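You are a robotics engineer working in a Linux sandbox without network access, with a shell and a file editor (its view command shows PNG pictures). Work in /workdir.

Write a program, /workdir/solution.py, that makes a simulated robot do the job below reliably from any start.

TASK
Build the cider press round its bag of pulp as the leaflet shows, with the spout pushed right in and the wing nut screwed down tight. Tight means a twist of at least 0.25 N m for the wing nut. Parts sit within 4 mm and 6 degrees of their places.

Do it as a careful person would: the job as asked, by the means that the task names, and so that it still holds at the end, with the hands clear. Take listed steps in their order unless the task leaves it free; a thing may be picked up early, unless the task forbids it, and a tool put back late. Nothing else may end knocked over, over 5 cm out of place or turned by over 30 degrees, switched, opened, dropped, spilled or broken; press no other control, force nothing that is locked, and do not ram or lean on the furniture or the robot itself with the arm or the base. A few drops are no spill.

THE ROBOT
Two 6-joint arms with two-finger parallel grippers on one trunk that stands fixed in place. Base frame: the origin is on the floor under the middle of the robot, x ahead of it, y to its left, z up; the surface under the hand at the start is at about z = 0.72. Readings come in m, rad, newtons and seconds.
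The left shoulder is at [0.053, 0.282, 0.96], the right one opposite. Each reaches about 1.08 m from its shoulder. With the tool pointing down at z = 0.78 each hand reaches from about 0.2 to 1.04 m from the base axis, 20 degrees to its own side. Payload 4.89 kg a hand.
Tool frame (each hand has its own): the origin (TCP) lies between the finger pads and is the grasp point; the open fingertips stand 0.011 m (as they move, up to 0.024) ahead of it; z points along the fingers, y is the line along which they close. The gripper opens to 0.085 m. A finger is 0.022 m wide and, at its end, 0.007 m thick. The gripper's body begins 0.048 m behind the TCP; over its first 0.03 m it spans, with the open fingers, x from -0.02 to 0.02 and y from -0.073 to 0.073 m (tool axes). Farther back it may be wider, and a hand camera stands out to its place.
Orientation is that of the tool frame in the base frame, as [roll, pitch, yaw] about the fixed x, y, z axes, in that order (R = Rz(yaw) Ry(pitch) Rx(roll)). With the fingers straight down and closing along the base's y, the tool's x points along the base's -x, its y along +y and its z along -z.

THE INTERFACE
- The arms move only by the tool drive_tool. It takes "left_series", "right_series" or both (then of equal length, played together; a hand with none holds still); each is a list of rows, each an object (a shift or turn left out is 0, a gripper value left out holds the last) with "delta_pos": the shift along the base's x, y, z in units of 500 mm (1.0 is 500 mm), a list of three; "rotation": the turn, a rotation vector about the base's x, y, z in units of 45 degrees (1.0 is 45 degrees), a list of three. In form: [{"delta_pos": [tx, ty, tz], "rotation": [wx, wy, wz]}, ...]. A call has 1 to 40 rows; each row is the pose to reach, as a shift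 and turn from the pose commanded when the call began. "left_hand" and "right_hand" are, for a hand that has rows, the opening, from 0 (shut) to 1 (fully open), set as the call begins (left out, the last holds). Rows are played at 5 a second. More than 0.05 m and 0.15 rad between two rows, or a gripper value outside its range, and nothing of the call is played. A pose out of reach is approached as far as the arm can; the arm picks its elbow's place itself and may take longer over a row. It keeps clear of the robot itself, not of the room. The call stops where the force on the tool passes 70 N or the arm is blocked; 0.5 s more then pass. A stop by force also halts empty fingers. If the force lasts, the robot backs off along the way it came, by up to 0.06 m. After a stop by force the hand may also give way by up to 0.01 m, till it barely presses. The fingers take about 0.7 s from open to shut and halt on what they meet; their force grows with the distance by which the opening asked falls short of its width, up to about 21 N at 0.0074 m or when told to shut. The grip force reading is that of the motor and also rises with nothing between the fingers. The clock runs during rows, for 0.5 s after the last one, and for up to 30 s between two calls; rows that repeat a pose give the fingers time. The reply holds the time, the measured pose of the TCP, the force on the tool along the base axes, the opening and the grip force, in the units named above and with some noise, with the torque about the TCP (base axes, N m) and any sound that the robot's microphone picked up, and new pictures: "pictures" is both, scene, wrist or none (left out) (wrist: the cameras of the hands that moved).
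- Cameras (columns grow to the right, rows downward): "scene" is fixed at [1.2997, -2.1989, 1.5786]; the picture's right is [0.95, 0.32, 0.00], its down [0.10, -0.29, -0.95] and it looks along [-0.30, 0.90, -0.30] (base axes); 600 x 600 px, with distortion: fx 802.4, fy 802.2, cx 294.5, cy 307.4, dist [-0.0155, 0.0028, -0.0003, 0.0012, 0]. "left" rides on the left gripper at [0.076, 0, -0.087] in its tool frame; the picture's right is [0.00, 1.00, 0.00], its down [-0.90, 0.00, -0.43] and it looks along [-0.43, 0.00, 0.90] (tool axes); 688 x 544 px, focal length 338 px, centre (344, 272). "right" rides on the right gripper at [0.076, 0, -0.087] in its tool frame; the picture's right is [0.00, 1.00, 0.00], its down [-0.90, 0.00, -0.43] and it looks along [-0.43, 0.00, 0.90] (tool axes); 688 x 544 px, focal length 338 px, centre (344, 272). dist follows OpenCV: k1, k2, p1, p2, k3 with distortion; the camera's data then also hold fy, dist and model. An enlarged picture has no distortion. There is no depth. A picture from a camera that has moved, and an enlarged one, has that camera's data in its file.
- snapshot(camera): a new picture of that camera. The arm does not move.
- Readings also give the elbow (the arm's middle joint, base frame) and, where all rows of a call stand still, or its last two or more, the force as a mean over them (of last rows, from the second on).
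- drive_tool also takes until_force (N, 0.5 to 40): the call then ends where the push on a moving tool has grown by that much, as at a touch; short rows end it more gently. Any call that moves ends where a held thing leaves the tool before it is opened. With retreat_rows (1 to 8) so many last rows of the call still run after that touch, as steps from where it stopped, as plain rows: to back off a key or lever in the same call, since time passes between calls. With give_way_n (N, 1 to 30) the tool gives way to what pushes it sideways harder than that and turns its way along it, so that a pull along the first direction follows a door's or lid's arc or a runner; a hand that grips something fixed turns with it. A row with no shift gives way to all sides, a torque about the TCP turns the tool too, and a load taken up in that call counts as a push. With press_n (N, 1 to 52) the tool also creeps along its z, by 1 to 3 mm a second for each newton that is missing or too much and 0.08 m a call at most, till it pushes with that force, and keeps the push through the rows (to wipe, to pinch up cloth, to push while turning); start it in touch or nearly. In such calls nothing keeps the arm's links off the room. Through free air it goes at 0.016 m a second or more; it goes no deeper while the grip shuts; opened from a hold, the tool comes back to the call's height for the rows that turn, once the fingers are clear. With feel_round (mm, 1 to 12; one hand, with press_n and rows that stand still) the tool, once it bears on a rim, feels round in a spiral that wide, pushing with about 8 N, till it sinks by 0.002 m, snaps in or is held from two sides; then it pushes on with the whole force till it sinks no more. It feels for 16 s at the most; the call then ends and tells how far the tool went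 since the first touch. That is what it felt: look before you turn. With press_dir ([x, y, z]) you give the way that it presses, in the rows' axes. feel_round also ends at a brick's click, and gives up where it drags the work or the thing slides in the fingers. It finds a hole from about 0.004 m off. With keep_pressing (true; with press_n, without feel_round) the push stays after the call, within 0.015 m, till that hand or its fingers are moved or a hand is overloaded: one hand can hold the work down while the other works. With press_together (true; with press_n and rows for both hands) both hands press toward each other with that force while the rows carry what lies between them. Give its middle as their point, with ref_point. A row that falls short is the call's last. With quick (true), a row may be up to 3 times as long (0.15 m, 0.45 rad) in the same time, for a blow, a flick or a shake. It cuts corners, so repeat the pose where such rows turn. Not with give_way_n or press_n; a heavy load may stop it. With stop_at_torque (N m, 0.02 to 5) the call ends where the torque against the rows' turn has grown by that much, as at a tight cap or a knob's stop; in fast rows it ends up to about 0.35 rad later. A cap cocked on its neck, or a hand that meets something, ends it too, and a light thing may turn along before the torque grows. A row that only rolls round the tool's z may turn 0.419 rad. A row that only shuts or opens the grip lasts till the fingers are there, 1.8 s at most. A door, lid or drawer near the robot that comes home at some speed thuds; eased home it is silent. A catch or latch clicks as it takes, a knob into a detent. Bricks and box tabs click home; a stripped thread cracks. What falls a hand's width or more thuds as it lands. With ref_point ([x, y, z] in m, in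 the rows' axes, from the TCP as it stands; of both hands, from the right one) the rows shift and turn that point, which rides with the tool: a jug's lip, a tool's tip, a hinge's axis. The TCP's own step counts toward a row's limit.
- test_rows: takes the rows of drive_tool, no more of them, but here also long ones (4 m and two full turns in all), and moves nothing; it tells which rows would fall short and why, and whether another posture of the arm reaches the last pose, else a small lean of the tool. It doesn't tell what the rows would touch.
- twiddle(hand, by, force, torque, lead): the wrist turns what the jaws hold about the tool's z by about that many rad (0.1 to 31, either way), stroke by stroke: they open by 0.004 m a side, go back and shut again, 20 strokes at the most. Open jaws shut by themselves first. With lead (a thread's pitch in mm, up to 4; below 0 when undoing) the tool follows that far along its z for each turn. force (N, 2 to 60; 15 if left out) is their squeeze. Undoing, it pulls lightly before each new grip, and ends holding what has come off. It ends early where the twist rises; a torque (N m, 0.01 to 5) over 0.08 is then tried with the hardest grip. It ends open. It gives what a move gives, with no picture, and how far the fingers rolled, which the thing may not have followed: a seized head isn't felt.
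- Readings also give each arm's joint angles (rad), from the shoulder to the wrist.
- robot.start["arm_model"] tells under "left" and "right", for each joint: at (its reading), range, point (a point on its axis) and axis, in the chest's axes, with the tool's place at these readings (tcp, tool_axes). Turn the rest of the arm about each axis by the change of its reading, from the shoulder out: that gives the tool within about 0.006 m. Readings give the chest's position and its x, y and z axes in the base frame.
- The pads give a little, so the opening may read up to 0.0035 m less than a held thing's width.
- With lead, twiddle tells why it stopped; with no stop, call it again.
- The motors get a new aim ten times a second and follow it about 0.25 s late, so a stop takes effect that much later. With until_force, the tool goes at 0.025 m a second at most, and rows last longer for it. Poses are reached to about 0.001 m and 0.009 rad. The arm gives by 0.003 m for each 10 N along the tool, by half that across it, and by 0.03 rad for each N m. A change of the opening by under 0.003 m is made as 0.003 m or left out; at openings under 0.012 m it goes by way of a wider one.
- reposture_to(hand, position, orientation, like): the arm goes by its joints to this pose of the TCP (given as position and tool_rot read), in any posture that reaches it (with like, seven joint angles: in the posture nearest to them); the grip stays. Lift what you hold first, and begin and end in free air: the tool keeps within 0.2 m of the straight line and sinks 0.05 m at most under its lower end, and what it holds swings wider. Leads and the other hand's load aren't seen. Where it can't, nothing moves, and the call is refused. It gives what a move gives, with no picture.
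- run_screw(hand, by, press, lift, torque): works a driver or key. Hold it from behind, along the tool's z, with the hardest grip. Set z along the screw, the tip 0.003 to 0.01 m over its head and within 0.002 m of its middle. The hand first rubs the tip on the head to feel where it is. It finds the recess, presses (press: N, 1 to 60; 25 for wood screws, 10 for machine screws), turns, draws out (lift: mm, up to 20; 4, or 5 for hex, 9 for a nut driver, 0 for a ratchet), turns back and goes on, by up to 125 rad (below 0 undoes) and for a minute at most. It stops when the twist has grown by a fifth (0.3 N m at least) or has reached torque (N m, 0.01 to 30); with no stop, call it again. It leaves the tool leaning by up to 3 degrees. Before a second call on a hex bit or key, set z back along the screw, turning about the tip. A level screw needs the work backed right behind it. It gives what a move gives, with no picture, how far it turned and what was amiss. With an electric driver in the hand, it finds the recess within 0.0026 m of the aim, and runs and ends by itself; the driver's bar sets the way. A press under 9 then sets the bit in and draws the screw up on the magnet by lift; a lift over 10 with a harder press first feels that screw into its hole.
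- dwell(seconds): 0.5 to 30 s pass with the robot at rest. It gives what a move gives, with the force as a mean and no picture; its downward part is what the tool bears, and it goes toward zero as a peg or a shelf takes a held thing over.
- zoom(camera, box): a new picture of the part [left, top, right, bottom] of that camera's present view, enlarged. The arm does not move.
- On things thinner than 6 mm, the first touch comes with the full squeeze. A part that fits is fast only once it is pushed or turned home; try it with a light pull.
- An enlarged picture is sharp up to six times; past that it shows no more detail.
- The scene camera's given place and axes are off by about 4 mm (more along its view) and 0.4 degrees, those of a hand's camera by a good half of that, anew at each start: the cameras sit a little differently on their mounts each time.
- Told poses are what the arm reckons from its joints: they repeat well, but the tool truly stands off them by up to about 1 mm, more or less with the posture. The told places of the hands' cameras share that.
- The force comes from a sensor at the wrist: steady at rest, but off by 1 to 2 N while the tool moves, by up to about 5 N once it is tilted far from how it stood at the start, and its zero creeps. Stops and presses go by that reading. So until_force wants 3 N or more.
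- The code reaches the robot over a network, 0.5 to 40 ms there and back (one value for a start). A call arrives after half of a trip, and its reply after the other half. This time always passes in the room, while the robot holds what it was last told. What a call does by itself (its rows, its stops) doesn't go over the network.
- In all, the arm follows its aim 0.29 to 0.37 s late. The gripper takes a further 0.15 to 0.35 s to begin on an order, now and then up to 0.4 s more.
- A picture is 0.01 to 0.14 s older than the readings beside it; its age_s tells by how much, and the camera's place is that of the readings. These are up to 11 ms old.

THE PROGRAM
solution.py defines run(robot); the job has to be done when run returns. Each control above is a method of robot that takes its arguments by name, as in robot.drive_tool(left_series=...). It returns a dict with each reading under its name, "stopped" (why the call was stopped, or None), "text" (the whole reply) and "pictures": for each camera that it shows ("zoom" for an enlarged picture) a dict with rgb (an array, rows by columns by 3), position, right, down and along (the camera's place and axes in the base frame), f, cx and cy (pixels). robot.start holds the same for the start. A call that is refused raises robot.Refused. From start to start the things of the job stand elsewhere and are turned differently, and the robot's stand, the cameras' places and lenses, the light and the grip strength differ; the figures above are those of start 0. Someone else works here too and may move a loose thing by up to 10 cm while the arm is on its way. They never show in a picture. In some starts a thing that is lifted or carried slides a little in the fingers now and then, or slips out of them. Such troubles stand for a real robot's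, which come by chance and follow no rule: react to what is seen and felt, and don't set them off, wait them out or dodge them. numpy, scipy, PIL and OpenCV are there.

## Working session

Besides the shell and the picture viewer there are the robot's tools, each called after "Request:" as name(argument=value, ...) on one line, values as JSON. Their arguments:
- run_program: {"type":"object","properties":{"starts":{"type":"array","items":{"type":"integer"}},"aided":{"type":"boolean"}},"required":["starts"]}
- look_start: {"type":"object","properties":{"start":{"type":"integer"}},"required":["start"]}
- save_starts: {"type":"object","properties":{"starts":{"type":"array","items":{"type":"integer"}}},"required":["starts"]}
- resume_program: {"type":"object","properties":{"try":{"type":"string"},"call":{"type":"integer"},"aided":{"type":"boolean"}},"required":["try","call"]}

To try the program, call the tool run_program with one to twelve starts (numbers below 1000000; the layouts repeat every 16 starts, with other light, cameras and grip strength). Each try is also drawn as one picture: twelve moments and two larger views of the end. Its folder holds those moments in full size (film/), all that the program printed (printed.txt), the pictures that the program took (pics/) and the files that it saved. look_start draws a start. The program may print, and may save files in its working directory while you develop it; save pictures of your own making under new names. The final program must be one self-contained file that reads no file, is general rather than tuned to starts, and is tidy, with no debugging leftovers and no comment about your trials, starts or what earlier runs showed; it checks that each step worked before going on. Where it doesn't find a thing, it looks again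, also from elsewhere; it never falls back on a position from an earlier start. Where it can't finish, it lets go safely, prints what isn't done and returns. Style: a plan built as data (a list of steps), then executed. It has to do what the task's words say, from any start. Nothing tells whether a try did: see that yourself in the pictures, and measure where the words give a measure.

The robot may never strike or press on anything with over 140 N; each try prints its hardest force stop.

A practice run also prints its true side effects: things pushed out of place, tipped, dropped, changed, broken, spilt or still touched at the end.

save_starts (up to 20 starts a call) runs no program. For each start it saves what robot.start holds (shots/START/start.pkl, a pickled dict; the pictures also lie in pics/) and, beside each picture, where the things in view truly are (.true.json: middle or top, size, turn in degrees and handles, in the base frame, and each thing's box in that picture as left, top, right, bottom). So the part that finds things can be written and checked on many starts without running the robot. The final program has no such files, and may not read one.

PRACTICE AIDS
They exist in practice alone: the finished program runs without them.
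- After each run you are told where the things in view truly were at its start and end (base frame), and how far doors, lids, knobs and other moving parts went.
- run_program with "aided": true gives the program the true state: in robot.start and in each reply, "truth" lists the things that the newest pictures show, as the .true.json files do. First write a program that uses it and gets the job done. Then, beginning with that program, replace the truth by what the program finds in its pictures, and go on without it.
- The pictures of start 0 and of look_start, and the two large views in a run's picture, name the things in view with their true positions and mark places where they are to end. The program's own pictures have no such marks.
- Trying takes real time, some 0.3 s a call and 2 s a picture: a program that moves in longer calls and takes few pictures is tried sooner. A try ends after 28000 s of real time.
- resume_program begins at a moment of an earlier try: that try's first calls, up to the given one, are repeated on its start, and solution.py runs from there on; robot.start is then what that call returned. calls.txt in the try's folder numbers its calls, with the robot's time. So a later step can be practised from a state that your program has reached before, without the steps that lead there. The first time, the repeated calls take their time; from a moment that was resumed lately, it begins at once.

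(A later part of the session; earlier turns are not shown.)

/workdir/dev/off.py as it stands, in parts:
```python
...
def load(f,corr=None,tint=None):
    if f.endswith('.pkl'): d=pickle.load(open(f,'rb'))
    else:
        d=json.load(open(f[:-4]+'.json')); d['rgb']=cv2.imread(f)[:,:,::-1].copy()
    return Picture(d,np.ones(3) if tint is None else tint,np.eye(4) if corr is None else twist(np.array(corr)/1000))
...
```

```bash
cd /workdir && cat src/60_handling.py src/70_job.py
```

```text
# ---------------------------------------------------------------------------------------------
# Taking things up and setting them down
# ---------------------------------------------------------------------------------------------

HOVER = 0.07
Choice = namedtuple('Choice', 'rating hand grip pose')


def best_of(choices):
    return max(choices, key=lambda choice: choice.rating)


class Handler(Bench):
    """Chooses hands and grips, and watches what they hold."""

    def rating(self, hand, tools, width, rise, ignore=()):
        """Above 0 where the hand can work at these tool poses, and above 1 where it can with ease."""
        room = self.room(tools, width, ignore=ignore)
        ease = hand.ease(*tools, shift(z=rise) @ tools[0]) if room > 0 else -1
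        if ease <= 0:
            return -1
        above = moved_balls(shift(*tools[0][:2, 3], self.table + 0.4) @ DOWN, np.array([(0, 0, -0.1, 0.1)]))
        space = self.apart(above, self.other(hand).parked)
        return min(ease / 0.25, room / 0.006, space / 0.06, 1) + 0.1 * min(ease, 1) + 3 * min(room, 0.03)

    def best_turn(self, hand, kind, pose, grip, width, rise, ignore=()):
        """Of the turns that leave a thing at that pose the same, the one that suits this grip best."""
        poses = [pose @ turn(z=angle) for angle in kind.turns]
        return best_of(Choice(self.rating(hand, [pose @ grip], width, rise, ignore), hand, grip, pose)
                       for pose in poses)

    def best_pick(self, hand, thing, grip):
        return self.best_turn(hand, thing.kind, thing.pose, grip, thing.kind.opening, HOVER, [thing])

    def choose(self, thing, suits):
        """The hand and grip for a thing; suits(hand, grip) rates them for where it is going."""
        choices = []
        for grip in thing.kind.grips:
            for hand in self.hands:
                pick = self.best_pick(hand, thing, grip)
                choices.append(pick._replace(rating=min(pick.rating, suits(hand, grip))) if pick.rating > 0 else pick)
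            if best_of(choices).rating > 1:
                break
        return best_of(choices)

    def fetch(self, kind, suits, which=None):
        """Returns a hand that holds a thing of that kind in a way that suits where it is going."""
        for hand in self.hands:
            if hand.load is not None and hand.load.kind is kind:
                return hand
        if not self.known(kind):
            self.find_again(kind)
        thing = self.known(kind)[0] if which is None else which()
        choice = self.choose(thing, suits)
        log('choice', kind.name, choice.rating, choice.hand.side, six(choice.grip @ inv(DOWN)), six(choice.pose))  #DEV
        if choice.rating <= 0:
            self.pass_on(thing, suits)
            return self.fetch(kind, suits, which)
        self.take(thing, choice)
        return choice.hand

    def find_again(self, kind):
        if kind is A_STAVE:
            self.count_staves()
        else:
            self.survey(kind)

    def take(self, thing, choice):
        """Look at the thing from close by, grip it and lift it."""
        kind, hand, grip = thing.kind, choice.hand, choice.grip
        self.travel(hand, choice.pose @ grip @ shift(z=-HOVER), kind.opening)
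        picture = hand.look(apply(choice.pose, np.vstack([kind.shape.outline[:, :3], dots(0.02, kind.height)])))
        pose = settled(picture, kind, choice.pose, 0.004)
        log('close', kind.name, picture.support(kind.outer, pose, 0.0006), six(pose, choice.pose))  #DEV
        mark(picture, kind.shape, pose, 'close ' + kind.name)  #DEV
        if picture.support(kind.outer, pose, 0.0006) < 0.4:
            self.find_again(kind)
            raise Setback(f'the {kind.name} was not where it had been')
        thing.pose = pose
        hand.move(pose @ grip @ shift(z=-0.045))
        if hand.touch(pose @ grip, 6, 0.004):
            hand.move(pose @ grip @ shift(z=-HOVER))
            self.find_again(kind)
            raise Setback(f'the fingers met something on their way to the {kind.name}')
        hand.rest(0.0)
        ahead, _, deeper = (inv(hand.tool) @ pose @ grip)[:3, 3]
        hand.load = Thing(kind, shift(ahead, 0, deeper) @ inv(grip))
        hand.gripped = hand.load.pose
        self.things.remove(thing)
        aside = self.way_out(hand)
        hand.move(shift(z=0.004) @ hand.aim, shift(*aside, 0.004) @ hand.aim, shift(*aside, 0.03) @ hand.aim, step=0.01)
        self.measure_load(hand)

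    def way_out(self, hand):
        """The least level shift that brings a thing just gripped out from under the pan and its spout."""
        bulk = moved_balls(hand.tool @ hand.load.pose, hand.load.kind.columns)
        below = [thing for thing in self.things if thing is not self.pan]
        shifts = grid(span(0.04, 0.005), span(0.04, 0.005), [0.0])
        for aside in shifts[np.argsort(norm(shifts, axis=1))]:
            if (self.gaps(bulk[:, :3] + aside, bulk[:, 3:], below).min() > 0.003 and not aside.any()
                    or self.gaps((bulk[:, :3] + aside) * (1, 1, 0), bulk[:, 3:]).min() > 0.005
                    and self.room([shift(*aside * share) @ hand.tool for share in (0.5, 1)], hand.width) > 0):
                return aside[:2]
        return np.zeros(2)

    def measure_load(self, hand):
        """See how the load lies in the fingers now."""
        kind, tool = hand.load.kind, hand.tool
        if not hand.holds():
            raise Setback(f'the {kind.name} is not in the fingers')
        outline = apply(hand.load.pose, (kind.held or kind.shape).outline[:, :3])
        picture = hand.look(apply(tool, np.vstack([outline + (0.012, 0, 0), outline - (0.012, 0, 0)])))
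        pose, fit = in_fingers(picture, kind, tool, hand.gripped)
        mark(picture, kind.held or kind.shape, pose, 'held ' + kind.name)  #DEV
        hand.load.pose = inv(tool) @ pose

    def measure_pan(self, hand):
        """Bring the pan's place up to date from where the hand stands; returns the picture."""
        picture = hand.look(apply(self.pan.pose, dots(0.145, RIM_HEIGHT, 16)))
        pose = picture.fit(PAN, self.pan.pose, [0.002, 0.002, 1e-5, 1e-5, 1e-5, 0.01])
        log('pan', hand.side, picture.support(RIM, pose), picture.support(PAN, pose), six(pose, self.pan.pose))  #DEV
        mark(picture, PAN, pose, 'pan')  #DEV
        self.pan.pose = pose
        return picture

    def lower(self, hand, seat, mouth, force=5.0):
        """Lower the load, slowly from mouth above its seat on; returns how far above the seat it stops."""
        target = seat @ inv(hand.load.pose)
        slow = shift(z=mouth + 0.006) @ target
        if hand.aim[2, 3] < slow[2, 3] + 0.003 or not hand.touch(slow, force, 0.005):
            hand.touch(shift(z=-0.006) @ target, force, 0.0015)
        log('lower', hand.load.kind.name, six(hand.tool @ hand.load.pose, seat), hand.force)  #DEV
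        return hand.tool[2, 3] - target[2, 3]

    def let_go(self, hand, rise=HOVER):
        """Open the fingers a little and rise; returns the thing, with its pose in the base frame."""
        thing, hand.load = hand.load, None
        thing.pose = hand.tool @ thing.pose
        hand.rest(thing.kind.width + 0.012)
        hand.move(shift(z=rise) @ hand.aim, step=0.025)
        return thing

    def free_places(self, kind):
        """Places with room for such a thing among those on the table, the handiest for both arms first."""
        places = grid(WORK_AREA[0][::5], WORK_AREA[1][::5], [self.table])
        places = places[[cv2.pointPolygonTest(self.ground, tuple(place[:2]), True) > -0.02 for place in places]]
        gaps = self.gaps(places, kind.radius)
        reach = cdist(places[:, :2], [hand.base[:2] for hand in self.hands]).max(1)
        order = np.argsort(np.maximum(reach, 0.7) - 2 * np.minimum(gaps, 0.06))
        return places[order[gaps[order] > 0.02]]

    def put_on_table(self, hand, pose):
        self.travel(hand, shift(z=0.04) @ pose @ inv(hand.load.pose))
        self.measure_load(hand)
        hand.move(shift(z=0.03) @ pose @ inv(hand.load.pose))
        self.lower(hand, pose, 0.002)
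        thing = self.let_go(hand)
        thing.pose = shift(*thing.pose[:2, 3], pose[2, 3]) @ turn(z=heading(thing.pose))
        self.things.append(thing)

    def pass_on(self, thing, suits):
        """Move a thing to a place on the table from where a hand can take it in a way that suits."""
        kind = thing.kind
        pick = self.choose(thing, lambda hand, grip: np.inf)
        takers = [(hand, grip) for grip in kind.grips for hand in self.hands if suits(hand, grip) > 0]
        if pick.rating > 0 and takers:
            for place, angle in product(self.free_places(kind)[:40], ANY_TURN[::2]):
                there = Thing(kind, shift(*place) @ turn(z=angle))
                if (self.rating(pick.hand, [there.pose @ pick.grip], kind.opening, HOVER, [thing]) > 1
                        and any(self.best_pick(hand, there, grip).rating > 1 for hand, grip in takers)):
                    self.take(thing, pick)
                    return self.put_on_table(pick.hand, there.pose)
        self.find_again(kind)
        raise Setback(f'no hand can bring the {kind.name} to its place')


# ---------------------------------------------------------------------------------------------
# The steps of the leaflet
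# ---------------------------------------------------------------------------------------------

SPOUT_SEAT = shift(SOCKET_MOUTH + SPOUT_LENGTH / 2 - SOCKET_DEPTH, 0, SPOUT_FLOOR) @ turn(z=np.pi)
SPOUT_RUN = SOCKET_DEPTH + 0.006
STAVE_TOPS = POCKET_FLOOR + STAVE_LENGTH
HOOP_SEAT = shift(z=STAVE_TOPS - 0.015) @ turn(z=np.pi / 2)
# Shifts to try, one after another, where a part lands on the edge of its seat.
NUDGES = [(0, 0), (0, 0), (0.0015, 0), (-0.0015, 0), (0, 0.0015), (0, -0.0015)]


class Job(Handler):
    def find_pan(self):
        self.survey(THE_PAN)

    def calibrate_camera(self, side):
        self.calibrate(next(hand for hand in self.hands if hand.side == side))

    def find_parts(self):
        self.count_staves()
        if len(self.known(A_STAVE)) != POCKET_COUNT:
            raise Setback(f'only {len(self.known(A_STAVE))} staves were found')
        self.survey(*LOOSE_PARTS)
        self.ground = cv2.convexHull(np.float32([thing.pose[:2, 3] for thing in self.things]))

    def is_built(self, kind):
        return any(thing.kind is kind for thing in self.built)

    # The spout

    def spout_tools(self, grip):
        return [self.pan.pose @ shift(out) @ SPOUT_SEAT @ grip for out in (SPOUT_RUN, 0.008)]

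    def backstop(self, pusher, tools):
        """How the other hand can best stand against the rim opposite the socket while this one pushes."""
        hand, choices = self.other(pusher), []
        bodies = np.vstack([pusher.body(tool) for tool in (*tools, shift(z=0.08) @ tools[0])])
        for lean_out, lean_aside, yaw in product((0.1, 0.35, 0.6), (0.0, 0.3, -0.3), (0, np.pi)):
            tool = (self.pan.pose @ turn(z=np.pi) @ shift(RIM_RADIUS + 0.0015, 0, RIM_HEIGHT - 0.013)
                    @ turn(x=lean_aside) @ turn(y=lean_out) @ shift(0.011) @ turn(z=yaw) @ DOWN @ shift(z=-fingertip(0)))
            rating = self.rating(hand, [self.pan.pose @ shift(-0.01) @ inv(self.pan.pose) @ tool], 0.0, 0.08)
            if rating > 0:
                rating = min(rating, (self.apart(hand.body(tool), bodies) - 0.03) / 0.04)
            choices.append(Choice(rating - 0.1 * (lean_out + abs(lean_aside)), hand, None, tool))
        return best_of(choices)

    def suits_spout(self, hand, grip):
        tools = self.spout_tools(grip)
        rating = self.rating(hand, tools, SPOUT_WIDTH + 0.012, 0.08, self.known(THE_SPOUT))
        lying = (self.pan.pose @ shift(SPOUT_RUN) @ SPOUT_SEAT)[:3, 3] + self.pan.pose[:3, 0] * 0.021
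        if self.gaps(lying[None], 0.013, self.known(THE_SPOUT))[0] < 0.004:
            return -1
        return min(rating, self.backstop(hand, tools).rating) if rating > 0 else rating

    def view_pan(self, hand, doubt=0.01):
        """Look at the pan from above with an empty hand."""
        self.travel(hand, self.pan_view(hand), FULL_OPENING)
        picture = hand.look(apply(self.pan.pose, dots(0.15 + doubt, RIM_HEIGHT, 16)))
        pose = settled(picture, THE_PAN, self.pan.pose, doubt, find_turn=True)
        log('view pan', hand.side, picture.support(RIM, pose), six(pose, self.pan.pose))  #DEV
        if picture.support(RIM, pose) < 0.4:
            self.survey(THE_PAN)
            raise Setback('the pan is not where it was')
        self.pan.pose = pose

    def fit_spout(self):
        hand = self.fetch(THE_SPOUT, self.suits_spout)
        self.view_pan(self.other(hand))
        stop = self.backstop(hand, self.spout_tools(inv(hand.load.pose)))
        log('backstop', stop.rating, six(stop.pose @ inv(DOWN), self.pan.pose))  #DEV
        outward = shift(*self.pan.pose[:3, 0] * -0.01)
        self.travel(stop.hand, shift(z=0.04) @ outward @ stop.pose, 0.0)
        stop.hand.move(outward @ stop.pose)
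        stop.hand.touch(inv(outward) @ stop.pose, 3, 0.001)
        log('backstop at', six(stop.hand.tool, stop.pose), stop.hand.force)  #DEV
        self.travel(hand, shift(z=0.03) @ self.spout_tools(inv(hand.load.pose))[0], alone=False)
        hand.move(self.spout_tools(inv(hand.load.pose))[0])
        self.measure_load(hand)
        picture = hand.look(apply(self.pan.pose, dots(0.03, RIM_HEIGHT) + (0.128, 0, 0)))
        pose = picture.fit(THE_PAN.marks, self.pan.pose, [0.001, 0.002, 1e-5, 1e-5, 1e-5, 1e-3], noise=0.0005)
        log('socket', picture.support(THE_PAN.marks, pose), six(pose, self.pan.pose))  #DEV
        self.pan.pose = pose
        hand.move(self.spout_tools(inv(hand.load.pose))[0])
        for out in np.arange(SPOUT_RUN, -0.024, -0.002):  #DEV
            hand.play([self.pan.pose @ shift(out) @ SPOUT_SEAT @ inv(hand.load.pose)] * 2)  #DEV
            if out < 0.01: log('push', out, six(hand.tool @ hand.load.pose, self.pan.pose @ SPOUT_SEAT), hand.force @ self.pan.pose[:3, :3], hand.reading.get('right_ft_force'), hand.reading.get('left_ft_force'), hand.reading['stopped'], [k for k in hand.reading if 'sound' in k])  #DEV
            if norm(hand.force) > 45: break  #DEV
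        hand.move(shift(*self.pan.pose[:3, 0] * norm(hand.force) * 0.0003) @ hand.aim)
        log('eased', hand.force)  #DEV
        self.let_go(hand)
        stop.hand.move(outward @ stop.hand.aim, shift(z=0.08) @ outward @ stop.hand.aim)
        self.view_pan(hand, 0.015)
        seat = self.pan.pose @ SPOUT_SEAT
        picture = hand.look(apply(seat, SPOUT.outline[:, :3]))
        pose = picture.fit(SPOUT, picture.best(SPOUT, seat @ twist(grid(span(0.02, 0.0005), *[[0]] * 5)), 0.0005))
        log('spout', six(pose, seat), picture.support(SPOUT, pose))  #DEV
        mark(picture, SPOUT, pose, 'spout in')  #DEV
        self.built.append(Thing(THE_SPOUT, SPOUT_SEAT))

    # Parts that go in from above

    def put_in(self, kind, seat, clear, mouth, which=None, grips=None):
        """Bring a part over its seat in the pan and lower it in; clear and mouth are heights above the seat."""
        def placing(hand, grip):
            return self.best_turn(hand, kind, self.pan.pose @ seat, grip, kind.width + 0.012, clear)

        hand = self.fetch(kind, lambda hand, grip: placing(hand, grip).rating, which)
        seat = inv(self.pan.pose) @ placing(hand, inv(hand.load.pose)).pose
        self.travel(hand, shift(z=clear) @ self.pan.pose @ seat @ inv(hand.load.pose))
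        for nudge in NUDGES:
            self.measure_load(hand)
            self.measure_pan(hand)
            place = self.pan.pose @ seat @ shift(*nudge)
            hand.move(shift(z=clear) @ place @ inv(hand.load.pose))
            if self.lower(hand, place, mouth) < 0.006:
                return hand, seat
            hand.move(shift(z=clear) @ place @ inv(hand.load.pose), step=0.02)
        raise Setback(f'the {kind.name} does not go into its place')

    def confirm(self, hand, kind, seat):
        place = self.pan.pose @ seat
        picture = hand.look(apply(place, np.vstack([kind.shape.outline[:, :3], dots(0.02, kind.height)])))
        pose = picture.fit(kind.shape, picture.best(kind.outer, nearby(place, 0.006, 0.001), 0.001), [0.01, 0.01, 0.002, 1e-4, 1e-4, 0.1])
        log('confirm', kind.name, picture.support(kind.outer, pose, 0.0006), six(pose, place))  #DEV
        mark(picture, kind.shape, pose, 'set ' + kind.name)  #DEV
        self.built.append(Thing(kind, seat))

    def stave_for(self, number):
        """The stave for this pocket, such that all that are left can be reached with their pockets."""
        staves = self.known(A_STAVE)
        bases = [hand.base[:2] for hand in self.hands]
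        to_staves = cdist(bases, [stave.pose[:2, 3] for stave in staves])
        to_pockets = cdist(bases, [(self.pan.pose @ pocket(k))[:2, 3] for k in range(number, POCKET_COUNT)])
        reach = np.maximum(to_pockets[:, :, None], to_staves[:, None, :] - 0.03).min(0)
        return staves[linear_sum_assignment(np.exp(30 * reach[:len(staves)]))[1][0]]

    def set_stave(self, number):
        hand, seat = self.put_in(A_STAVE, pocket(number), STAVE_LENGTH + 0.015, RIM_HEIGHT - POCKET_FLOOR,
                                 lambda: self.stave_for(number))
        self.let_go(hand)
        self.confirm(hand, A_STAVE, seat)

    def set_hoop(self):
        hand, seat = self.put_in(THE_HOOP, HOOP_SEAT, 0.04, 0.018)
        self.let_go(hand)
        self.confirm(hand, THE_HOOP, seat)

    def stack_height(self):
        return BAG_HEIGHT + sum(thing.kind.height for thing in self.built
                                if thing.kind in (THE_PLATE, THE_BLOCK, THE_WASHER))

    def slip_on_spindle(self, kind):
        height = self.stack_height()
        hand, seat = self.put_in(kind, shift(z=height), SPINDLE_HEIGHT - height + 0.015, SPINDLE_HEIGHT - height)
        self.let_go(hand, 0.09)
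        self.confirm(hand, kind, seat)

    def park(self):
        for hand in self.hands:
            self.travel(hand, hand.home, alone=False)


Step = namedtuple('Step', 'aim action arguments', defaults=[()])

PLAN = [
    Step('find the pan', Job.find_pan),
    *(Step(f'calibrate the {side} camera', Job.calibrate_camera, (side,)) for side in ('right', 'left')),
    Step('find the parts', Job.find_parts),
    Step('push the spout into its socket', Job.fit_spout),
    *(Step(f'stand stave {number + 1} in its pocket', Job.set_stave, (number,)) for number in range(POCKET_COUNT)),
    Step('put the hoop over the staves', Job.set_hoop),
    *(Step(f'slip the {kind.name} on the spindle', Job.slip_on_spindle, (kind,))
      for kind in (THE_PLATE, THE_BLOCK, THE_WASHER)),
    Step('take the hands clear', Job.park),
]
```

```bash
cd /workdir && cat dev/devtop.py dev/r2.py dev/resume.py dev/x1.py dev/ed.py dev/show.py dev/off.py dev/build.py; ls; ls runs 2>/dev/null
```

```text
import pickle, os, time
LOG = open('log.txt', 'a')
CALLS = [0]
def log(*a):
    print(f'[{CALLS[0]}]', *[np.round(x, 4).tolist() if isinstance(x, (np.ndarray, float, np.floating)) else x for x in a], file=LOG, flush=True)
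def six(p, o=np.eye(4)):
    return np.round(difference(inv(o) @ p, np.eye(4)) * 1000, 1)
def trace(hand, options):
    r = hand.reading
    extra = [l for l in r['text'].split('\n') if not l.startswith(('left_', 'right_', 'chest', 'time_s', 'left joints', 'right joints', 'stopped in'))]
    print(f'[{CALLS[0]}]', 't', r['time_s'], hand.side, r[hand.side + '_position'], r[hand.side + '_tool_rot'], 'w', hand.width, 'F', hand.force.tolist(), 'M', hand.moment.tolist(), options, r['stopped'], extra, file=open('trace.txt', 'a'))
def mark(picture, shape, pose, tag):
    im = np.clip(picture.image, 0, 255).astype(np.uint8)
    for u in picture.project(apply(pose, shape.outline[:, :3])):
        if abs(u).max() < 2000: cv2.circle(im, (int(u[0] * 16), int(u[1] * 16)), 14, (255, 0, 255), -1, cv2.LINE_AA, 4)
    pickle.dump(dict(call=picture.call, tag=tag, camera=picture.camera, tint=picture.tint, pose=pose), open('marks.pkl', 'ab'))
    cv2.imwrite(f'm{CALLS[0]:03d}_{tag.replace(" ", "_")}.jpg', im[:, :, ::-1])
class Counted:
    def __init__(s, robot): s.__dict__['r'] = robot; s.__dict__['start'] = robot.start; s.__dict__['Refused'] = robot.Refused
    def __getattr__(s, n):
        f = getattr(s.r, n)
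        def g(**k):
            CALLS[0] += 1
            r = f(**k)
            if r.get('truth'): s.__dict__['truth'] = r['truth']
            return r
        return g


RESUME = None
def save_state(job, index):
    def th(t): return None if t is None else (t.kind.name, t.pose)
    d = dict(index=index, call=CALLS[0], table=job.table, ground=job.ground, things=[th(t) for t in job.things], built=[th(t) for t in job.built],
             hands=[{k: (th(v) if k == 'load' else v) for k, v in h.__dict__.items() if k not in ('robot', 'reading')} for h in job.hands],
             rest={k: v for k, v in job.__dict__.items() if k not in ('robot', 'hands', 'things', 'built', 'table', 'ground')})
    pickle.dump(d, open('states.pkl', 'ab'))
    print(index, CALLS[0], PLAN[index].aim if index < len(PLAN) else 'end', file=open('steps.txt', 'a'))
def load_state(robot, run, index):
    f = open(f'/workdir/runs/{run}/states.pkl', 'rb')
    while True:
        d = pickle.load(f)
        if d['index'] == index: break
    s = int(run.split('start')[1]); now = robot.start
    robot.__dict__['start'] = pickle.load(open(f'/workdir/dev/starts/{s}.pkl', 'rb'))
    job = Job(robot); kinds = {k.name: k for k in globals().values() if isinstance(k, Kind)}
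    def th(t): return None if t is None else Thing(kinds[t[0]], t[1])
    job.table, job.ground, job.things, job.built = d['table'], d['ground'], [th(t) for t in d['things']], [th(t) for t in d['built']]
    job.__dict__.update(d['rest'])
    for h, v in zip(job.hands, d['hands']):
        h.__dict__.update(v); h.load = th(v['load']); h.reading = now
    CALLS[0] = d['call']
    return job
def begin(robot):
    robot = Counted(robot)
    if RESUME: return load_state(robot, *RESUME), RESUME[1]
    os.makedirs('/workdir/dev/starts', exist_ok=True)
    pickle.dump(dict(robot.start), open('/workdir/dev/starts/%s.pkl' % os.getcwd().split('start')[-1], 'wb'))
    return Job(robot), 0
def run(robot):
    import traceback
    job, first = begin(robot)
    try:
        for index, step in list(enumerate(PLAN))[first:]:
            save_state(job, index); log('==', step.aim)
            step.action(job, *step.arguments)
    except Exception:
        log(traceback.format_exc())
# usage: resume.py RUN STEPINDEX [extra dev files]  -> builds solution.py, prints the call to resume from
import sys,glob,subprocess,os
R=glob.glob(f'/workdir/runs/{sys.argv[1]}*')[0]; k=int(sys.argv[2])
subprocess.run(['python','/workdir/dev/build.py','dev','/workdir/dev/r2.py']+sys.argv[3:])
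s=open('/workdir/solution.py').read().replace('RESUME = None',f'RESUME = ({os.path.basename(R)!r}, {k})'); open('/workdir/solution.py','w').write(s)
print(os.path.basename(R),[l for l in open(R+'/steps.txt') if l.startswith(f'{k} ')][0])
def nut_trial(self):
    hand = self.fetch(THE_NUT, lambda hand, grip: 2.0 if hand.side == 'right' else -1)
    centre = self.pan.pose @ shift(z=SPINDLE_HEIGHT)
    options = [centre @ turn(z=a) for a in ANY_TURN]
    roll = lambda p: hand.solve(p @ inv(hand.load.pose))[5] * hand.axes[5, 2]
    seat = min(options, key=lambda p: abs(roll(p) - np.pi / 2))
    self.travel(hand, shift(z=0.02) @ seat @ inv(hand.load.pose))
    self.measure_load(hand); old = self.pan.pose; self.measure_pan(hand)
    seat = self.pan.pose @ inv(old) @ seat
    hand.move(shift(z=0.02) @ seat @ inv(hand.load.pose))
    self.lower(hand, seat, 0.003, 4)
    held = hand.load.pose
    for stroke in range(16):
        for q in range(4):
            start = hand.aim @ held
            poses = [start @ turn(z=-np.pi / 4 * k / 6) @ inv(held) for k in range(1, 7)]
            st = hand.play(poses, press_n=5, stop_at_torque=0.35)
            if not st: hand.aim = shift(z=hand.tool[2, 3] - hand.aim[2, 3]) @ hand.aim
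            log('turn', stroke, q, six(hand.tool @ held, self.pan.pose), hand.force, hand.moment, hand.width, st)
            if st: break
        if st: break
        hand.rest(0.048)
        low = hand.aim
        back = low @ held @ turn(z=np.pi) @ inv(held)
        hand.move(shift(z=0.04) @ low, shift(z=0.04) @ back)
        place = self.pan.pose @ shift(z=(back @ held)[2, 3] - self.table) @ turn(z=heading(low @ held) - heading(self.pan.pose))
        picture = hand.look(apply(place, NUT.outline[:, :3]))
        pose = picture.fit(NUT, picture.best(WINGS, turned_copies(place, 0.03, 1.5), 0.001), [0.01, 0.01, 0.003, 0.02, 0.02, 0.1])
        log('nut', picture.support(NUT, pose), six(pose, place)); mark(picture, NUT, pose, 'nut')
        hand.move(back, step=0.02)
        hand.rest(0.0)
        log('regrip', hand.force, hand.moment, hand.width)
    hand.rest(); log('rest', hand.force, hand.moment)
    for k in range(8):
        hand.play([hand.aim @ held @ turn(z=-0.03) @ inv(held)] * 3)
        log('more', six(hand.tool @ held, self.pan.pose), hand.force, hand.moment, hand.width, hand.reading['stopped'])
        if abs(hand.moment[2]) > 0.5: break
    self.let_go(hand)
    mark(hand.look(apply(self.pan.pose @ shift(z=0.224), NUT.outline[:, :3])), NUT, self.pan.pose, 'end')
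PLAN.insert(23, Step('nut', nut_trial))
def sub(f,*pairs):
    f='/workdir/'+f
    s=open(f).read()
    for a,b in pairs:
        assert a in s,(f,a)
        s=s.replace(a,b)
    open(f,'w').write(s)
def between(f,a,b,new):
    f='/workdir/'+f
    s=open(f).read(); i=s.index(a); j=s.index(b,i) if b else len(s)
    open(f,'w').write(s[:i]+new+s[j:])
import sys,glob,cv2,numpy as np
run,n,sc=sys.argv[1],int(sys.argv[2]),float(sys.argv[3])
R=glob.glob(f'/workdir/runs/{run}*')[0]
fs=[f for p in sys.argv[4:] for f in sorted(glob.glob(f'{R}/{p}'))]
ims=[cv2.resize(cv2.imread(f),(688,544)) for f in fs]
for i,f in zip(ims,fs): cv2.putText(i,f.split('/')[-1][:-4],(8,30),0,1,(0,255,255),2)
while len(ims)%n: ims.append(ims[0]*0)
W=np.vstack([np.hstack(ims[i:i+n]) for i in range(0,len(ims),n)])
cv2.imwrite('/workdir/pics/m1.png',cv2.resize(W,None,fx=sc,fy=sc,interpolation=cv2.INTER_AREA)); print(len(fs),W.shape)
import pickle,glob,time,os,json,sys
CALLS=[0]
exec(''.join(open(f).read() for f in sorted(glob.glob('/workdir/src/[1-4]*.py'))))
np.set_printoptions(suppress=True,precision=3,linewidth=200)
def six(p, o=np.eye(4)):
    return np.round(difference(inv(o) @ p, np.eye(4)) * 1000, 1)
def load(f,corr=None,tint=None):
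    if f.endswith('.pkl'): d=pickle.load(open(f,'rb'))
    else:
        d=json.load(open(f[:-4]+'.json')); d['rgb']=cv2.imread(f)[:,:,::-1].copy()
    return Picture(d,np.ones(3) if tint is None else tint,np.eye(4) if corr is None else twist(np.array(corr)/1000))
def drawn(picture,shape,pose):
    im=np.clip(picture.image,0,255).astype(np.uint8)
    for u in picture.project(apply(pose,shape.outline[:,:3])):
        if abs(u).max()<2000: cv2.circle(im,(int(u[0]*16),int(u[1]*16)),16,(255,0,255),-1,cv2.LINE_AA,4)
    return im
def save(ims,n,sc=0.6,fn='/workdir/pics/m1.png'):
    ims=list(ims)
    while len(ims)%n: ims.append(ims[0]*0)
    W=np.vstack([np.hstack(ims[i:i+n]) for i in range(0,len(ims),n)])
    cv2.imwrite(fn,cv2.resize(W,None,fx=sc,fy=sc,interpolation=cv2.INTER_AREA)[:,:,::-1])
def picfile(run,call):
    R=glob.glob(f'/workdir/runs/{run}*')[0]
    calls=[int(l.split()[0]) for l in open(R+'/calls.txt') if l.split()[-1] in('zoom','snapshot')]
    fs=[f for f in sorted(glob.glob(R+'/pics/*.png'),key=lambda f:int(os.path.basename(f).split('_')[0])) if not os.path.basename(f).startswith('000')]
    return fs[calls.index(call)-len(calls)]
def marks(run):
    R=glob.glob(f'/workdir/runs/{run}*')[0]; f=open(R+'/marks.pkl','rb'); out=[]
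    while True:
        try: out.append(pickle.load(f))
        except EOFError: return out
def marked(run,m):
    p=load(picfile(run,m['call']),None,m['tint']); p.camera=m['camera']; return p
import sys,glob,re
parts=[open(f).read() for f in sorted(glob.glob('/workdir/src/*.py'))]
mode=sys.argv[1] if len(sys.argv)>1 else 'dev'
if mode=='final':
    text=''.join(l for l in ''.join(parts).splitlines(True) if not l.rstrip().endswith('#DEV'))
else:
    text=parts[0]+open('/workdir/dev/devtop.py').read()+''.join(parts[1:])
    for f in sys.argv[2:]: text+='\n\n'+open(f).read()
open('/workdir/solution.py','w').write(text)
compile(text,'solution.py','exec'); print(len(text.splitlines()),'lines')
dev
pics
runs
shots
solution.py
src
start0
002_start0
003_start0
004_start3
005_start0
006_start0
007_start0
009_start0
010_start0
011_start0
012_start0
013_start0
```

```bash
cd /workdir; cat runs/011_start0/steps.txt; ls runs/011_start0 | head -20
```

```text
0 0 find the pan
1 12 calibrate the right camera
2 22 calibrate the left camera
3 34 find the parts
4 63 push the spout into its socket
5 120 stand stave 1 in its pocket
6 138 stand stave 2 in its pocket
7 155 stand stave 3 in its pocket
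8 171 stand stave 4 in its pocket
9 188 stand stave 5 in its pocket
10 205 stand stave 6 in its pocket
11 222 stand stave 7 in its pocket
12 239 stand stave 8 in its pocket
13 257 stand stave 9 in its pocket
14 274 stand stave 10 in its pocket
15 290 stand stave 11 in its pocket
16 306 stand stave 12 in its pocket
17 322 stand stave 13 in its pocket
18 338 stand stave 14 in its pocket
19 355 put the hoop over the staves
20 371 slip the plate on the spindle
21 389 slip the block on the spindle
22 406 slip the washer on the spindle
23 423 take the hands clear
calls.txt
film
film.png
log.txt
m004_pan.jpg
m008_pan.jpg
m012_pan.jpg
m038_rack.jpg
m039_rack.jpg
m040_rack.jpg
m041_rack.jpg
m045_rack.jpg
m048_staves.jpg
m051_staves.jpg
m055_hoop.jpg
m056_wing_nut.jpg
m057_block.jpg
m058_washer.jpg
m059_spout.jpg
m063_plate.jpg
```

View /workdir/start0/pics/000_scene.png

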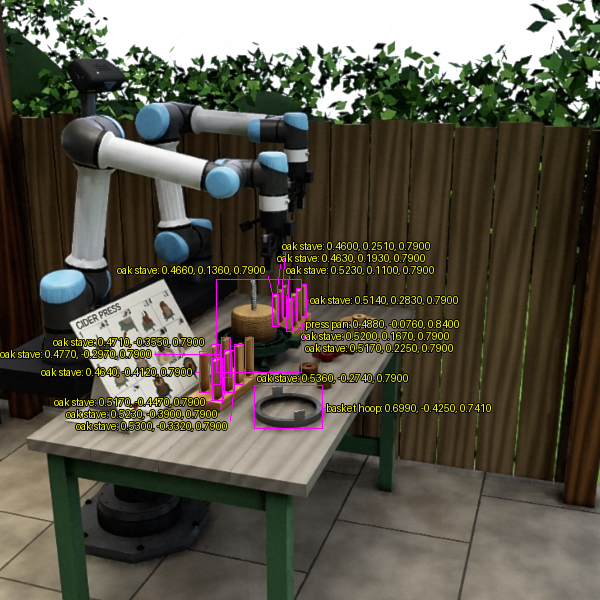

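```bash
cd /workdir && sed -n '/== push the spout/,/== stand stave 1 /p' runs/011_start0/log.txt | cut -c1-260; sed -n '/== stand stave 1 /,/== stand stave 3 /p' runs/011_start0/log.txt | cut -c1-220
```

```text
[63] == push the spout into its socket
[63] choice spout 1.0341 left [-9.5, 0.0, 26.6, 0.0, 0.0, 0.0] [723.2, 42.1, 719.6, 0.0, -0.0, 14.0]
[65] close spout 1.0 [-3.1, 0.8, 0.0, 0.0, -0.0, 7.5]
[70] load spout 0.0241 0.9545 [0.0, 0.5, 0.2, 0.1, -5.4, -0.8] part [0.0, 0.5, -0.1, -0.1, -5.4, 0.8]
[73] view pan right 0.9083 [1.5, -0.8, 0.0, 0.0, -0.0, -2.7]
[73] backstop 1.0343 [-129.9, 6.8, 79.0, 154.5, -466.7, -3087.8]
[76] backstop at [2.1, -0.5, -0.2, 5.2, -0.3, -4.2] [-1.0, 0.6, -0.2]
[80] load spout 0.0241 0.8182 [-0.3, -0.3, 0.3, 0.0, -18.9, 0.1] part [0.5, -0.3, -0.1, -0.0, -18.9, -0.1]
[81] socket 1.0 [0.0, 0.8, -0.0, 0.0, 0.0, 0.0]
[95] push 0.0083 [-11.5, -0.1, 0.1, 5.5, 7.1, 2.3] [10.3144, -0.2499, -1.1] [-0.9, 0.7, 0.2] [10.3, 0.6, -1.1] None []
[96] push 0.0063 [-9.8, -0.3, -0.1, 3.5, 7.1, 2.4] [10.405, 0.8463, -1.2] [-0.8, 0.4, -0.2] [10.3, 1.7, -1.2] None []
[97] push 0.0043 [-7.7, -0.2, 0.0, 5.5, 7.1, 2.3] [9.9825, -0.6239, -1.4] [-0.8, 0.7, 0.0] [10.0, 0.2, -1.4] None []
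[98] push 0.0023 [-5.7, -0.2, -0.2, 5.6, 6.1, 2.3] [8.8607, 0.3719, -0.6] [-1.0, 0.3, -0.4] [8.8, 1.1, -0.6] None []
[99] push 0.0003 [-3.8, -0.3, -0.3, 5.5, 7.1, 4.3] [10.265, -0.8479, -1.4] [-1.0, 0.7, -0.1] [10.3, 0.0, -1.4] None []
[100] push -0.0017 [-2.0, -0.2, -0.1, 5.5, 7.1, 3.3] [9.0682, 0.4551, -1.9] [-1.1, 0.5, -0.2] [9.0, 1.2, -1.9] None []
[101] push -0.0037 [-0.2, -0.2, -0.1, 4.5, 9.1, 4.3] [10.8045, -0.3907, -2.3] [-1.3, 0.5, 0.0] [10.8, 0.5, -2.3] None []
[102] push -0.0057 [1.2, 0.0, -0.2, 3.5, 7.1, 3.4] [10.6866, 1.8265, -2.3] [-1.0, 0.5, -0.4] [10.5, 2.7, -2.3] None []
[103] push -0.0077 [2.5, -0.1, -0.2, 4.5, 9.1, 3.3] [14.9482, -0.0306, -2.7] [-1.0, 0.9, 0.2] [14.9, 1.2, -2.7] None []
[104] push -0.0097 [3.8, -0.6, -0.2, 1.6, 16.1, -0.6] [16.6013, -0.6689, -3.1] [-3.8, 0.8, -0.4] [16.6, 0.7, -3.1] None []
[105] push -0.0117 [5.2, -0.7, -0.1, 0.4, 18.1, -0.6] [17.3986, -0.7347, -2.6] [-6.1, 0.9, -0.3] [17.4, 0.7, -2.6] None []
[106] push -0.0137 [8.2, -0.8, -0.1, -1.6, 16.1, -0.5] [15.6697, 1.4149, -1.9] [-6.2, 0.9, -0.3] [15.5, 2.7, -1.9] None []
[107] push -0.0157 [9.3, -0.5, 0.4, 0.5, 18.1, 1.4] [18.76, -0.0445, -2.7] [-6.1, 1.0, -0.2] [18.7, 1.5, -2.7] None []
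[108] push -0.0177 [10.2, -0.7, 0.3, 0.5, 18.1, 1.4] [21.5917, 0.2234, -3.5] [-9.1, 0.6, 0.3] [21.5, 2.0, -3.5] None []
[109] push -0.0197 [11.6, -0.6, 0.3, -0.5, 19.1, 2.5] [23.9333, 0.632, -3.8] [-12.8, 0.6, 0.0] [23.8, 2.6, -3.8] None []
[110] push -0.0217 [12.4, -0.6, 0.4, -0.5, 19.1, 1.5] [26.3918, 0.0275, -4.9] [-15.1, 0.2, 0.7] [26.3, 2.2, -4.9] None []
[111] push -0.0237 [13.3, -0.3, 0.7, 0.4, 23.1, 1.4] [30.477, 0.8942, -5.2] [-18.1, 0.2, -0.1] [30.3, 3.4, -5.2] None []
[112] eased [4.4, 3.1, -0.7]
[119] view pan left 0.9417 [-5.5, -0.3, 0.0, -0.0, -0.0, 0.5]
[120] spout [0.8, 0.1, 0.0, 0.0, 0.0, -12.5] 0.3977
[120] == stand stave 1 in its pocket
[120] == stand stave 1 in its pocket
[120] choice stave 1.0935 right [0.0, 0.0, 134.5, 0.0, 0.0, 1570.8] [537.0, -274.8, 725.6, 0.0, -0.0, 3031.8]
[123] close stave 0.9286 [0.3, 0.0, 0.0, -0.0, 0.0, -2.3]
[128] load stave 0.0099 0.4524 [0.4, 0.5, 0.0, 2.2, 21.4, -2.8] part [-0.3, -2.9, -0.0, -21.4, -2.2, 2.8]
[131] load stave 0.0099 0.5357 [0.7, -0.2, -0.2, 2.4, -5.3, -2.8] part [0.4, -0.0, 0.2, 5.3, -2.4, 2.8]
[132] pan right 0.85 0.5607 [1.0, -0.8, 0.0, 0.0, -0.0, -3.1]
[135] lower stave [0.3, -0.2, 0.3, 1.3, -4.0, 2.4] [0.2, 0.3, 1.0]
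[138] confirm stave 0.9286 [-0.2, -0.4, 1.2, -0.0, -0.0, -2.8]
[138] == stand stave 2 in its pocket
[138] choice stave 1.0935 left [0.0, 0.0, 134.5, 0.0, 0.0, 1570.8] [459.3, 251.9, 725.6, 0.0, -0.0, 55.5]
[141] close stave 0.9286 [-0.1, 0.1, 0.0, -0.0, -0.0, -1.4]
[146] load stave 0.0099 0.5595 [0.4, 0.5, 0.2, 0.3, 4.5, 0.7] part [-0.5, -1.0, -0.2, -4.5, -0.3, -0.7]
[148] load stave 0.0099 0.7143 [0.9, -0.4, 0.3, 0.1, 2.5, -0.9] part [0.4, -1.2, -0.3, -2.5, -0.1, 0.9]
[149] pan left 0.9333 0.5751 [-0.9, 0.5, -0.0, 0.0, -0.0, 4.2]
[152] lower stave [-0.8, 0.3, -0.2, -0.5, 1.5, 0.9] [0.8, 0.1, 1.1]
[155] confirm stave 0.9286 [-0.1, -0.9, 0.5, -0.0, 0.0, 1.3]
[155] == stand stave 3 in its pocket
```

```bash
cd /workdir && cut -c1-200 runs/013_start0/log.txt | head -50; python dev/show.py 011 3 0.55 'm0[6-9]*spout*.jpg' 'm1[01]*spout*.jpg' 'm37*hoop*.jpg'
```

```text
[423] == nut
[423] choice wing nut 1.165 right [0.0, 0.0, 28.0, 0.0, 0.0, 0.0] [691.9, -37.2, 719.6, 0.0, -0.0, 483.2]
[425] close wing nut 0.925 [-1.4, 0.5, 0.0, 0.0, -0.0, 12.9]
[430] fingers wing nut 0.7667 0.7667 [0.4, -0.8, -0.2, -0.0, -4.5, 7.2] [0.8, -0.8, -0.7, 0.5, 3.6, 8.6]
[432] fingers wing nut 0.7917 0.7917 [0.8, -0.4, 0.3, -0.1, -1.4, 3.1] [1.1, -0.4, 0.0, 0.1, 3.9, 4.1]
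[433] pan right 0.35 0.1994 [-0.2, 0.1, -0.0, 0.0, 0.0, 0.5]
[436] lower wing nut [-0.0, -0.7, -3.8, 3.7, -1.4, 7.5] [0.6, 0.8, -3.6]
[437] turn 0 0 [0.3, -0.0, 236.9, 4.1, 0.6, 1051.1] [-0.2, 0.8, 2.1] [-0.16, 0.03, 0.05] 0.036 None
[438] turn 0 1 [-0.2, 0.2, 236.7, 3.2, 4.0, 264.1] [-3.6, -0.7, 4.9] [-0.19, 0.08, 0.05] 0.036 None
[439] turn 0 2 [-0.4, 0.6, 236.4, 3.1, 5.0, -524.0] [-3.6, -0.9, 2.4] [-0.1, -0.06, 0.07] 0.036 None
[440] turn 0 3 [-0.3, 0.8, 236.0, -0.9, 1.4, -1307.0] [-3.6, 2.3, 1.8] [-0.08, 0.0, 0.04] 0.036 None
[444] nut 0.8167 [0.8, 0.8, -0.3, 5.8, -13.7, -39.5]
[446] regrip [0.12, 0.65, -0.16] [-0.09, -0.01, 0.04] 0.036
[447] turn 1 0 [0.4, 0.2, 233.5, -0.3, 4.1, 1051.1] [-0.8, 0.1, 4.3] [-0.12, 0.02, 0.07] 0.036 None
[448] turn 1 1 [0.1, 0.1, 233.3, 1.2, 3.8, 269.1] [-0.6, 0.2, 4.3] [-0.15, 0.02, 0.06] 0.036 None
[449] turn 1 2 [-0.0, 0.1, 232.9, -2.5, 4.4, -518.0] [-3.9, -1.4, 4.9] [-0.11, 0.0, 0.06] 0.036 None
[450] turn 1 3 [-0.2, 0.5, 232.7, -1.1, 8.3, -1303.0] [-3.7, -1.2, 4.8] [-0.12, 0.02, 0.07] 0.036 None
[454] nut 0.825 [0.8, 0.7, 1.8, 4.6, -9.9, -44.2]
[456] regrip [-0.44, 0.62, -0.3] [-0.14, -0.09, 0.04] 0.036
[457] turn 2 0 [0.1, 0.3, 230.4, -0.9, 2.6, 1049.1] [-1.2, -0.2, 6.8] [-0.16, 0.01, 0.08] 0.036 None
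[458] turn 2 1 [-0.1, 0.2, 230.1, -0.7, 1.5, 266.1] [-3.2, -1.3, 4.7] [-0.12, 0.07, 0.06] 0.036 None
[459] turn 2 2 [-0.3, 0.4, 229.8, -1.3, 0.9, -518.0] [-3.6, -1.5, 4.8] [-0.11, 0.01, 0.06] 0.036 None
[460] turn 2 3 [-0.4, 0.5, 229.5, -5.2, -0.7, -1302.0] [-3.9, -1.4, 5.0] [-0.12, -0.05, 0.07] 0.036 None
[464] nut 0.8167 [0.5, 0.8, 4.2, 4.4, -9.1, -38.7]
[466] regrip [0.19, 0.53, -0.13] [-0.12, -0.07, 0.04] 0.036
[467] turn 3 0 [0.4, 0.5, 227.6, 1.2, 1.4, 1054.1] [-0.8, 0.5, 4.7] [-0.2, 0.0, 0.07] 0.036 None
[468] turn 3 1 [0.2, 0.2, 227.4, 0.9, 5.7, 265.1] [-0.7, -0.2, 5.1] [-0.07, -0.01, 0.07] 0.036 None
[469] turn 3 2 [-0.3, 0.3, 227.1, 2.3, 14.6, -516.0] [-3.3, -0.7, 4.9] [-0.04, -0.02, 0.1] 0.036 None
[470] turn 3 3 [-0.5, 0.5, 226.8, 0.4, 13.9, -1300.0] [-4.6, -0.7, 4.9] [-0.13, -0.02, 0.07] 0.036 None
[474] nut 0.7667 [0.7, 0.9, 5.7, 1.9, -8.0, -18.2]
[476] regrip [0.26, 0.51, -0.28] [-0.1, 0.04, 0.02] 0.036
[477] turn 4 0 [0.9, 0.9, 225.6, 0.5, -3.9, 1053.1] [-0.6, 0.0, 4.1] [-0.11, -0.04, 0.07] 0.036 None
[478] turn 4 1 [0.7, 0.4, 225.5, -0.7, -5.6, 267.1] [-0.7, 0.1, 4.3] [-0.14, 0.0, 0.06] 0.036 None
[479] turn 4 2 [0.3, 0.1, 225.1, 0.0, -6.7, -520.0] [0.1, -2.5, 4.8] [-0.25, 0.0, 0.07] 0.036 None
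[480] turn 4 3 [0.1, 0.1, 224.7, -0.4, -7.1, -1300.0] [-3.7, -1.2, 4.9] [-0.12, -0.02, 0.07] 0.036 None
[484] nut 0.7583 [0.6, 0.5, 6.8, -2.6, -6.7, -13.7]
[486] regrip [0.62, 1.05, 0.04] [-0.12, -0.07, 0.04] 0.036
[487] turn 5 0 [0.6, 0.6, 223.0, 1.2, -1.0, 1054.1] [0.0, 0.2, 4.7] [-0.11, 0.02, 0.09] 0.036 None
[488] turn 5 1 [0.3, 0.3, 222.4, 0.0, 3.6, 264.1] [0.0, 0.1, 4.4] [-0.14, 0.01, 0.06] 0.036 None
[489] turn 5 2 [0.1, 0.1, 222.1, -2.5, 4.4, -522.0] [0.0, -2.9, 4.9] [-0.11, -0.04, 0.06] 0.036 None
[490] turn 5 3 [-0.1, 0.4, 221.8, -2.0, 3.6, -1303.0] [-1.0, 0.1, 4.7] [-0.09, -0.11, 0.08] 0.036 None
[494] nut 0.775 [0.8, 0.7, 8.9, -2.0, -8.7, -8.8]
[496] regrip [-0.02, 0.67, -0.23] [-0.12, -0.09, -0.02] 0.036
[497] turn 6 0 [0.6, 0.6, 220.0, -0.6, -2.1, 1051.1] [-1.0, 0.3, 4.8] [-0.17, 0.02, 0.08] 0.036 None
[498] turn 6 1 [0.5, 0.3, 219.8, -1.3, -1.6, 266.1] [-0.6, -2.8, 4.9] [-0.11, -0.03, 0.06] 0.036 None
[499] turn 6 2 [0.1, 0.2, 219.6, -1.8, -1.0, -520.0] [-0.8, -2.9, 4.9] [-0.14, -0.04, 0.08] 0.036 None
[500] turn 6 3 [-0.2, 0.3, 219.3, 2.1, 1.9, -1303.0] [-1.1, 0.1, 4.8] [-0.16, -0.01, 0.06] 0.036 None
[504] nut 0.1667 [-4.1, -0.5, -9.7, -28.2, -93.0, -1245.6]
[506] regrip [-0.36, 0.62, 3.19] [-0.12, -0.02, -0.01] 0.0347
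[507] turn 7 0 [0.7, 0.5, 219.1, -1.6, 2.1, 1055.1] [-0.8, 0.1, 4.0] [-0.12, -0.04, 0.06] 0.0347 None
4 (1088, 2064, 3)
```

```bash
cd /workdir && grep -rhoi "[^'\"]*left the[^'\"]*" runs/*/*.txt | sort | uniq -c | head; cat runs/*/trace.txt | grep -o "} [^N\[].*" | cut -c1-160 | sed 's/[0-9.]\+/#/g' | sort | uniq -c | sort -rn | head -20; python - <<'E'
import pickle
d=pickle.load(open('/workdir/dev/starts/0.pkl','rb')); print(list(d))
E
```

```text
      1 : 0.35} stopped in row 3 (right hand): the held thing left the tool; the commanded pose is now the measured one [
      1 [456] turn 2 0 [0.3, -0.3, 237.7, 0.0, 1.3, 1996.2] [-0.2, 0.8, 0.5] [-0.17, 0.02, 0.03] 0.0 stopped in row 3 (right hand): the held thing left the tool; the commanded pose is now the measured one [
      2 stopped in row 3 (right hand): the held thing left the tool; the commanded pose is now the measured one
     13 } stopped in row # (right hand): the force on the tool changed by as much as was asked; the commanded pose now lies on the row's line, as far along as the tool
      7 } stopped in row # (left hand): the force on the tool changed by as much as was asked; the commanded pose now lies on the row's line, as far along as the tool 
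      1 } stopped in row # (right hand): the held thing left the tool; the commanded pose is now the measured one ['stopped in row # (right hand): the held thing left t
      1 } stopped in row # (right hand): the force on the tool changed by as much as was asked; the commanded pose now lies on the row's line, as far along as the tool 
      1 } stopped in row # (left hand): the force on the tool changed by as much as was asked; the commanded pose now lies on the row's line, as far along as the tool g
['stopped', 'text', 'time_s', 'left_position', 'left_tool_rot', 'left_ft_force', 'left_moment', 'left_width', 'left_finger_force', 'left_joint angles', 'left_elbow', 'right_position', 'right_tool_rot', 'right_ft_force', 'right_moment', 'right_width', 'right_finger_force', 'right_joint angles', 'right_elbow', 'chest position', 'chest axes', 'pictures', 'arm_model']
```

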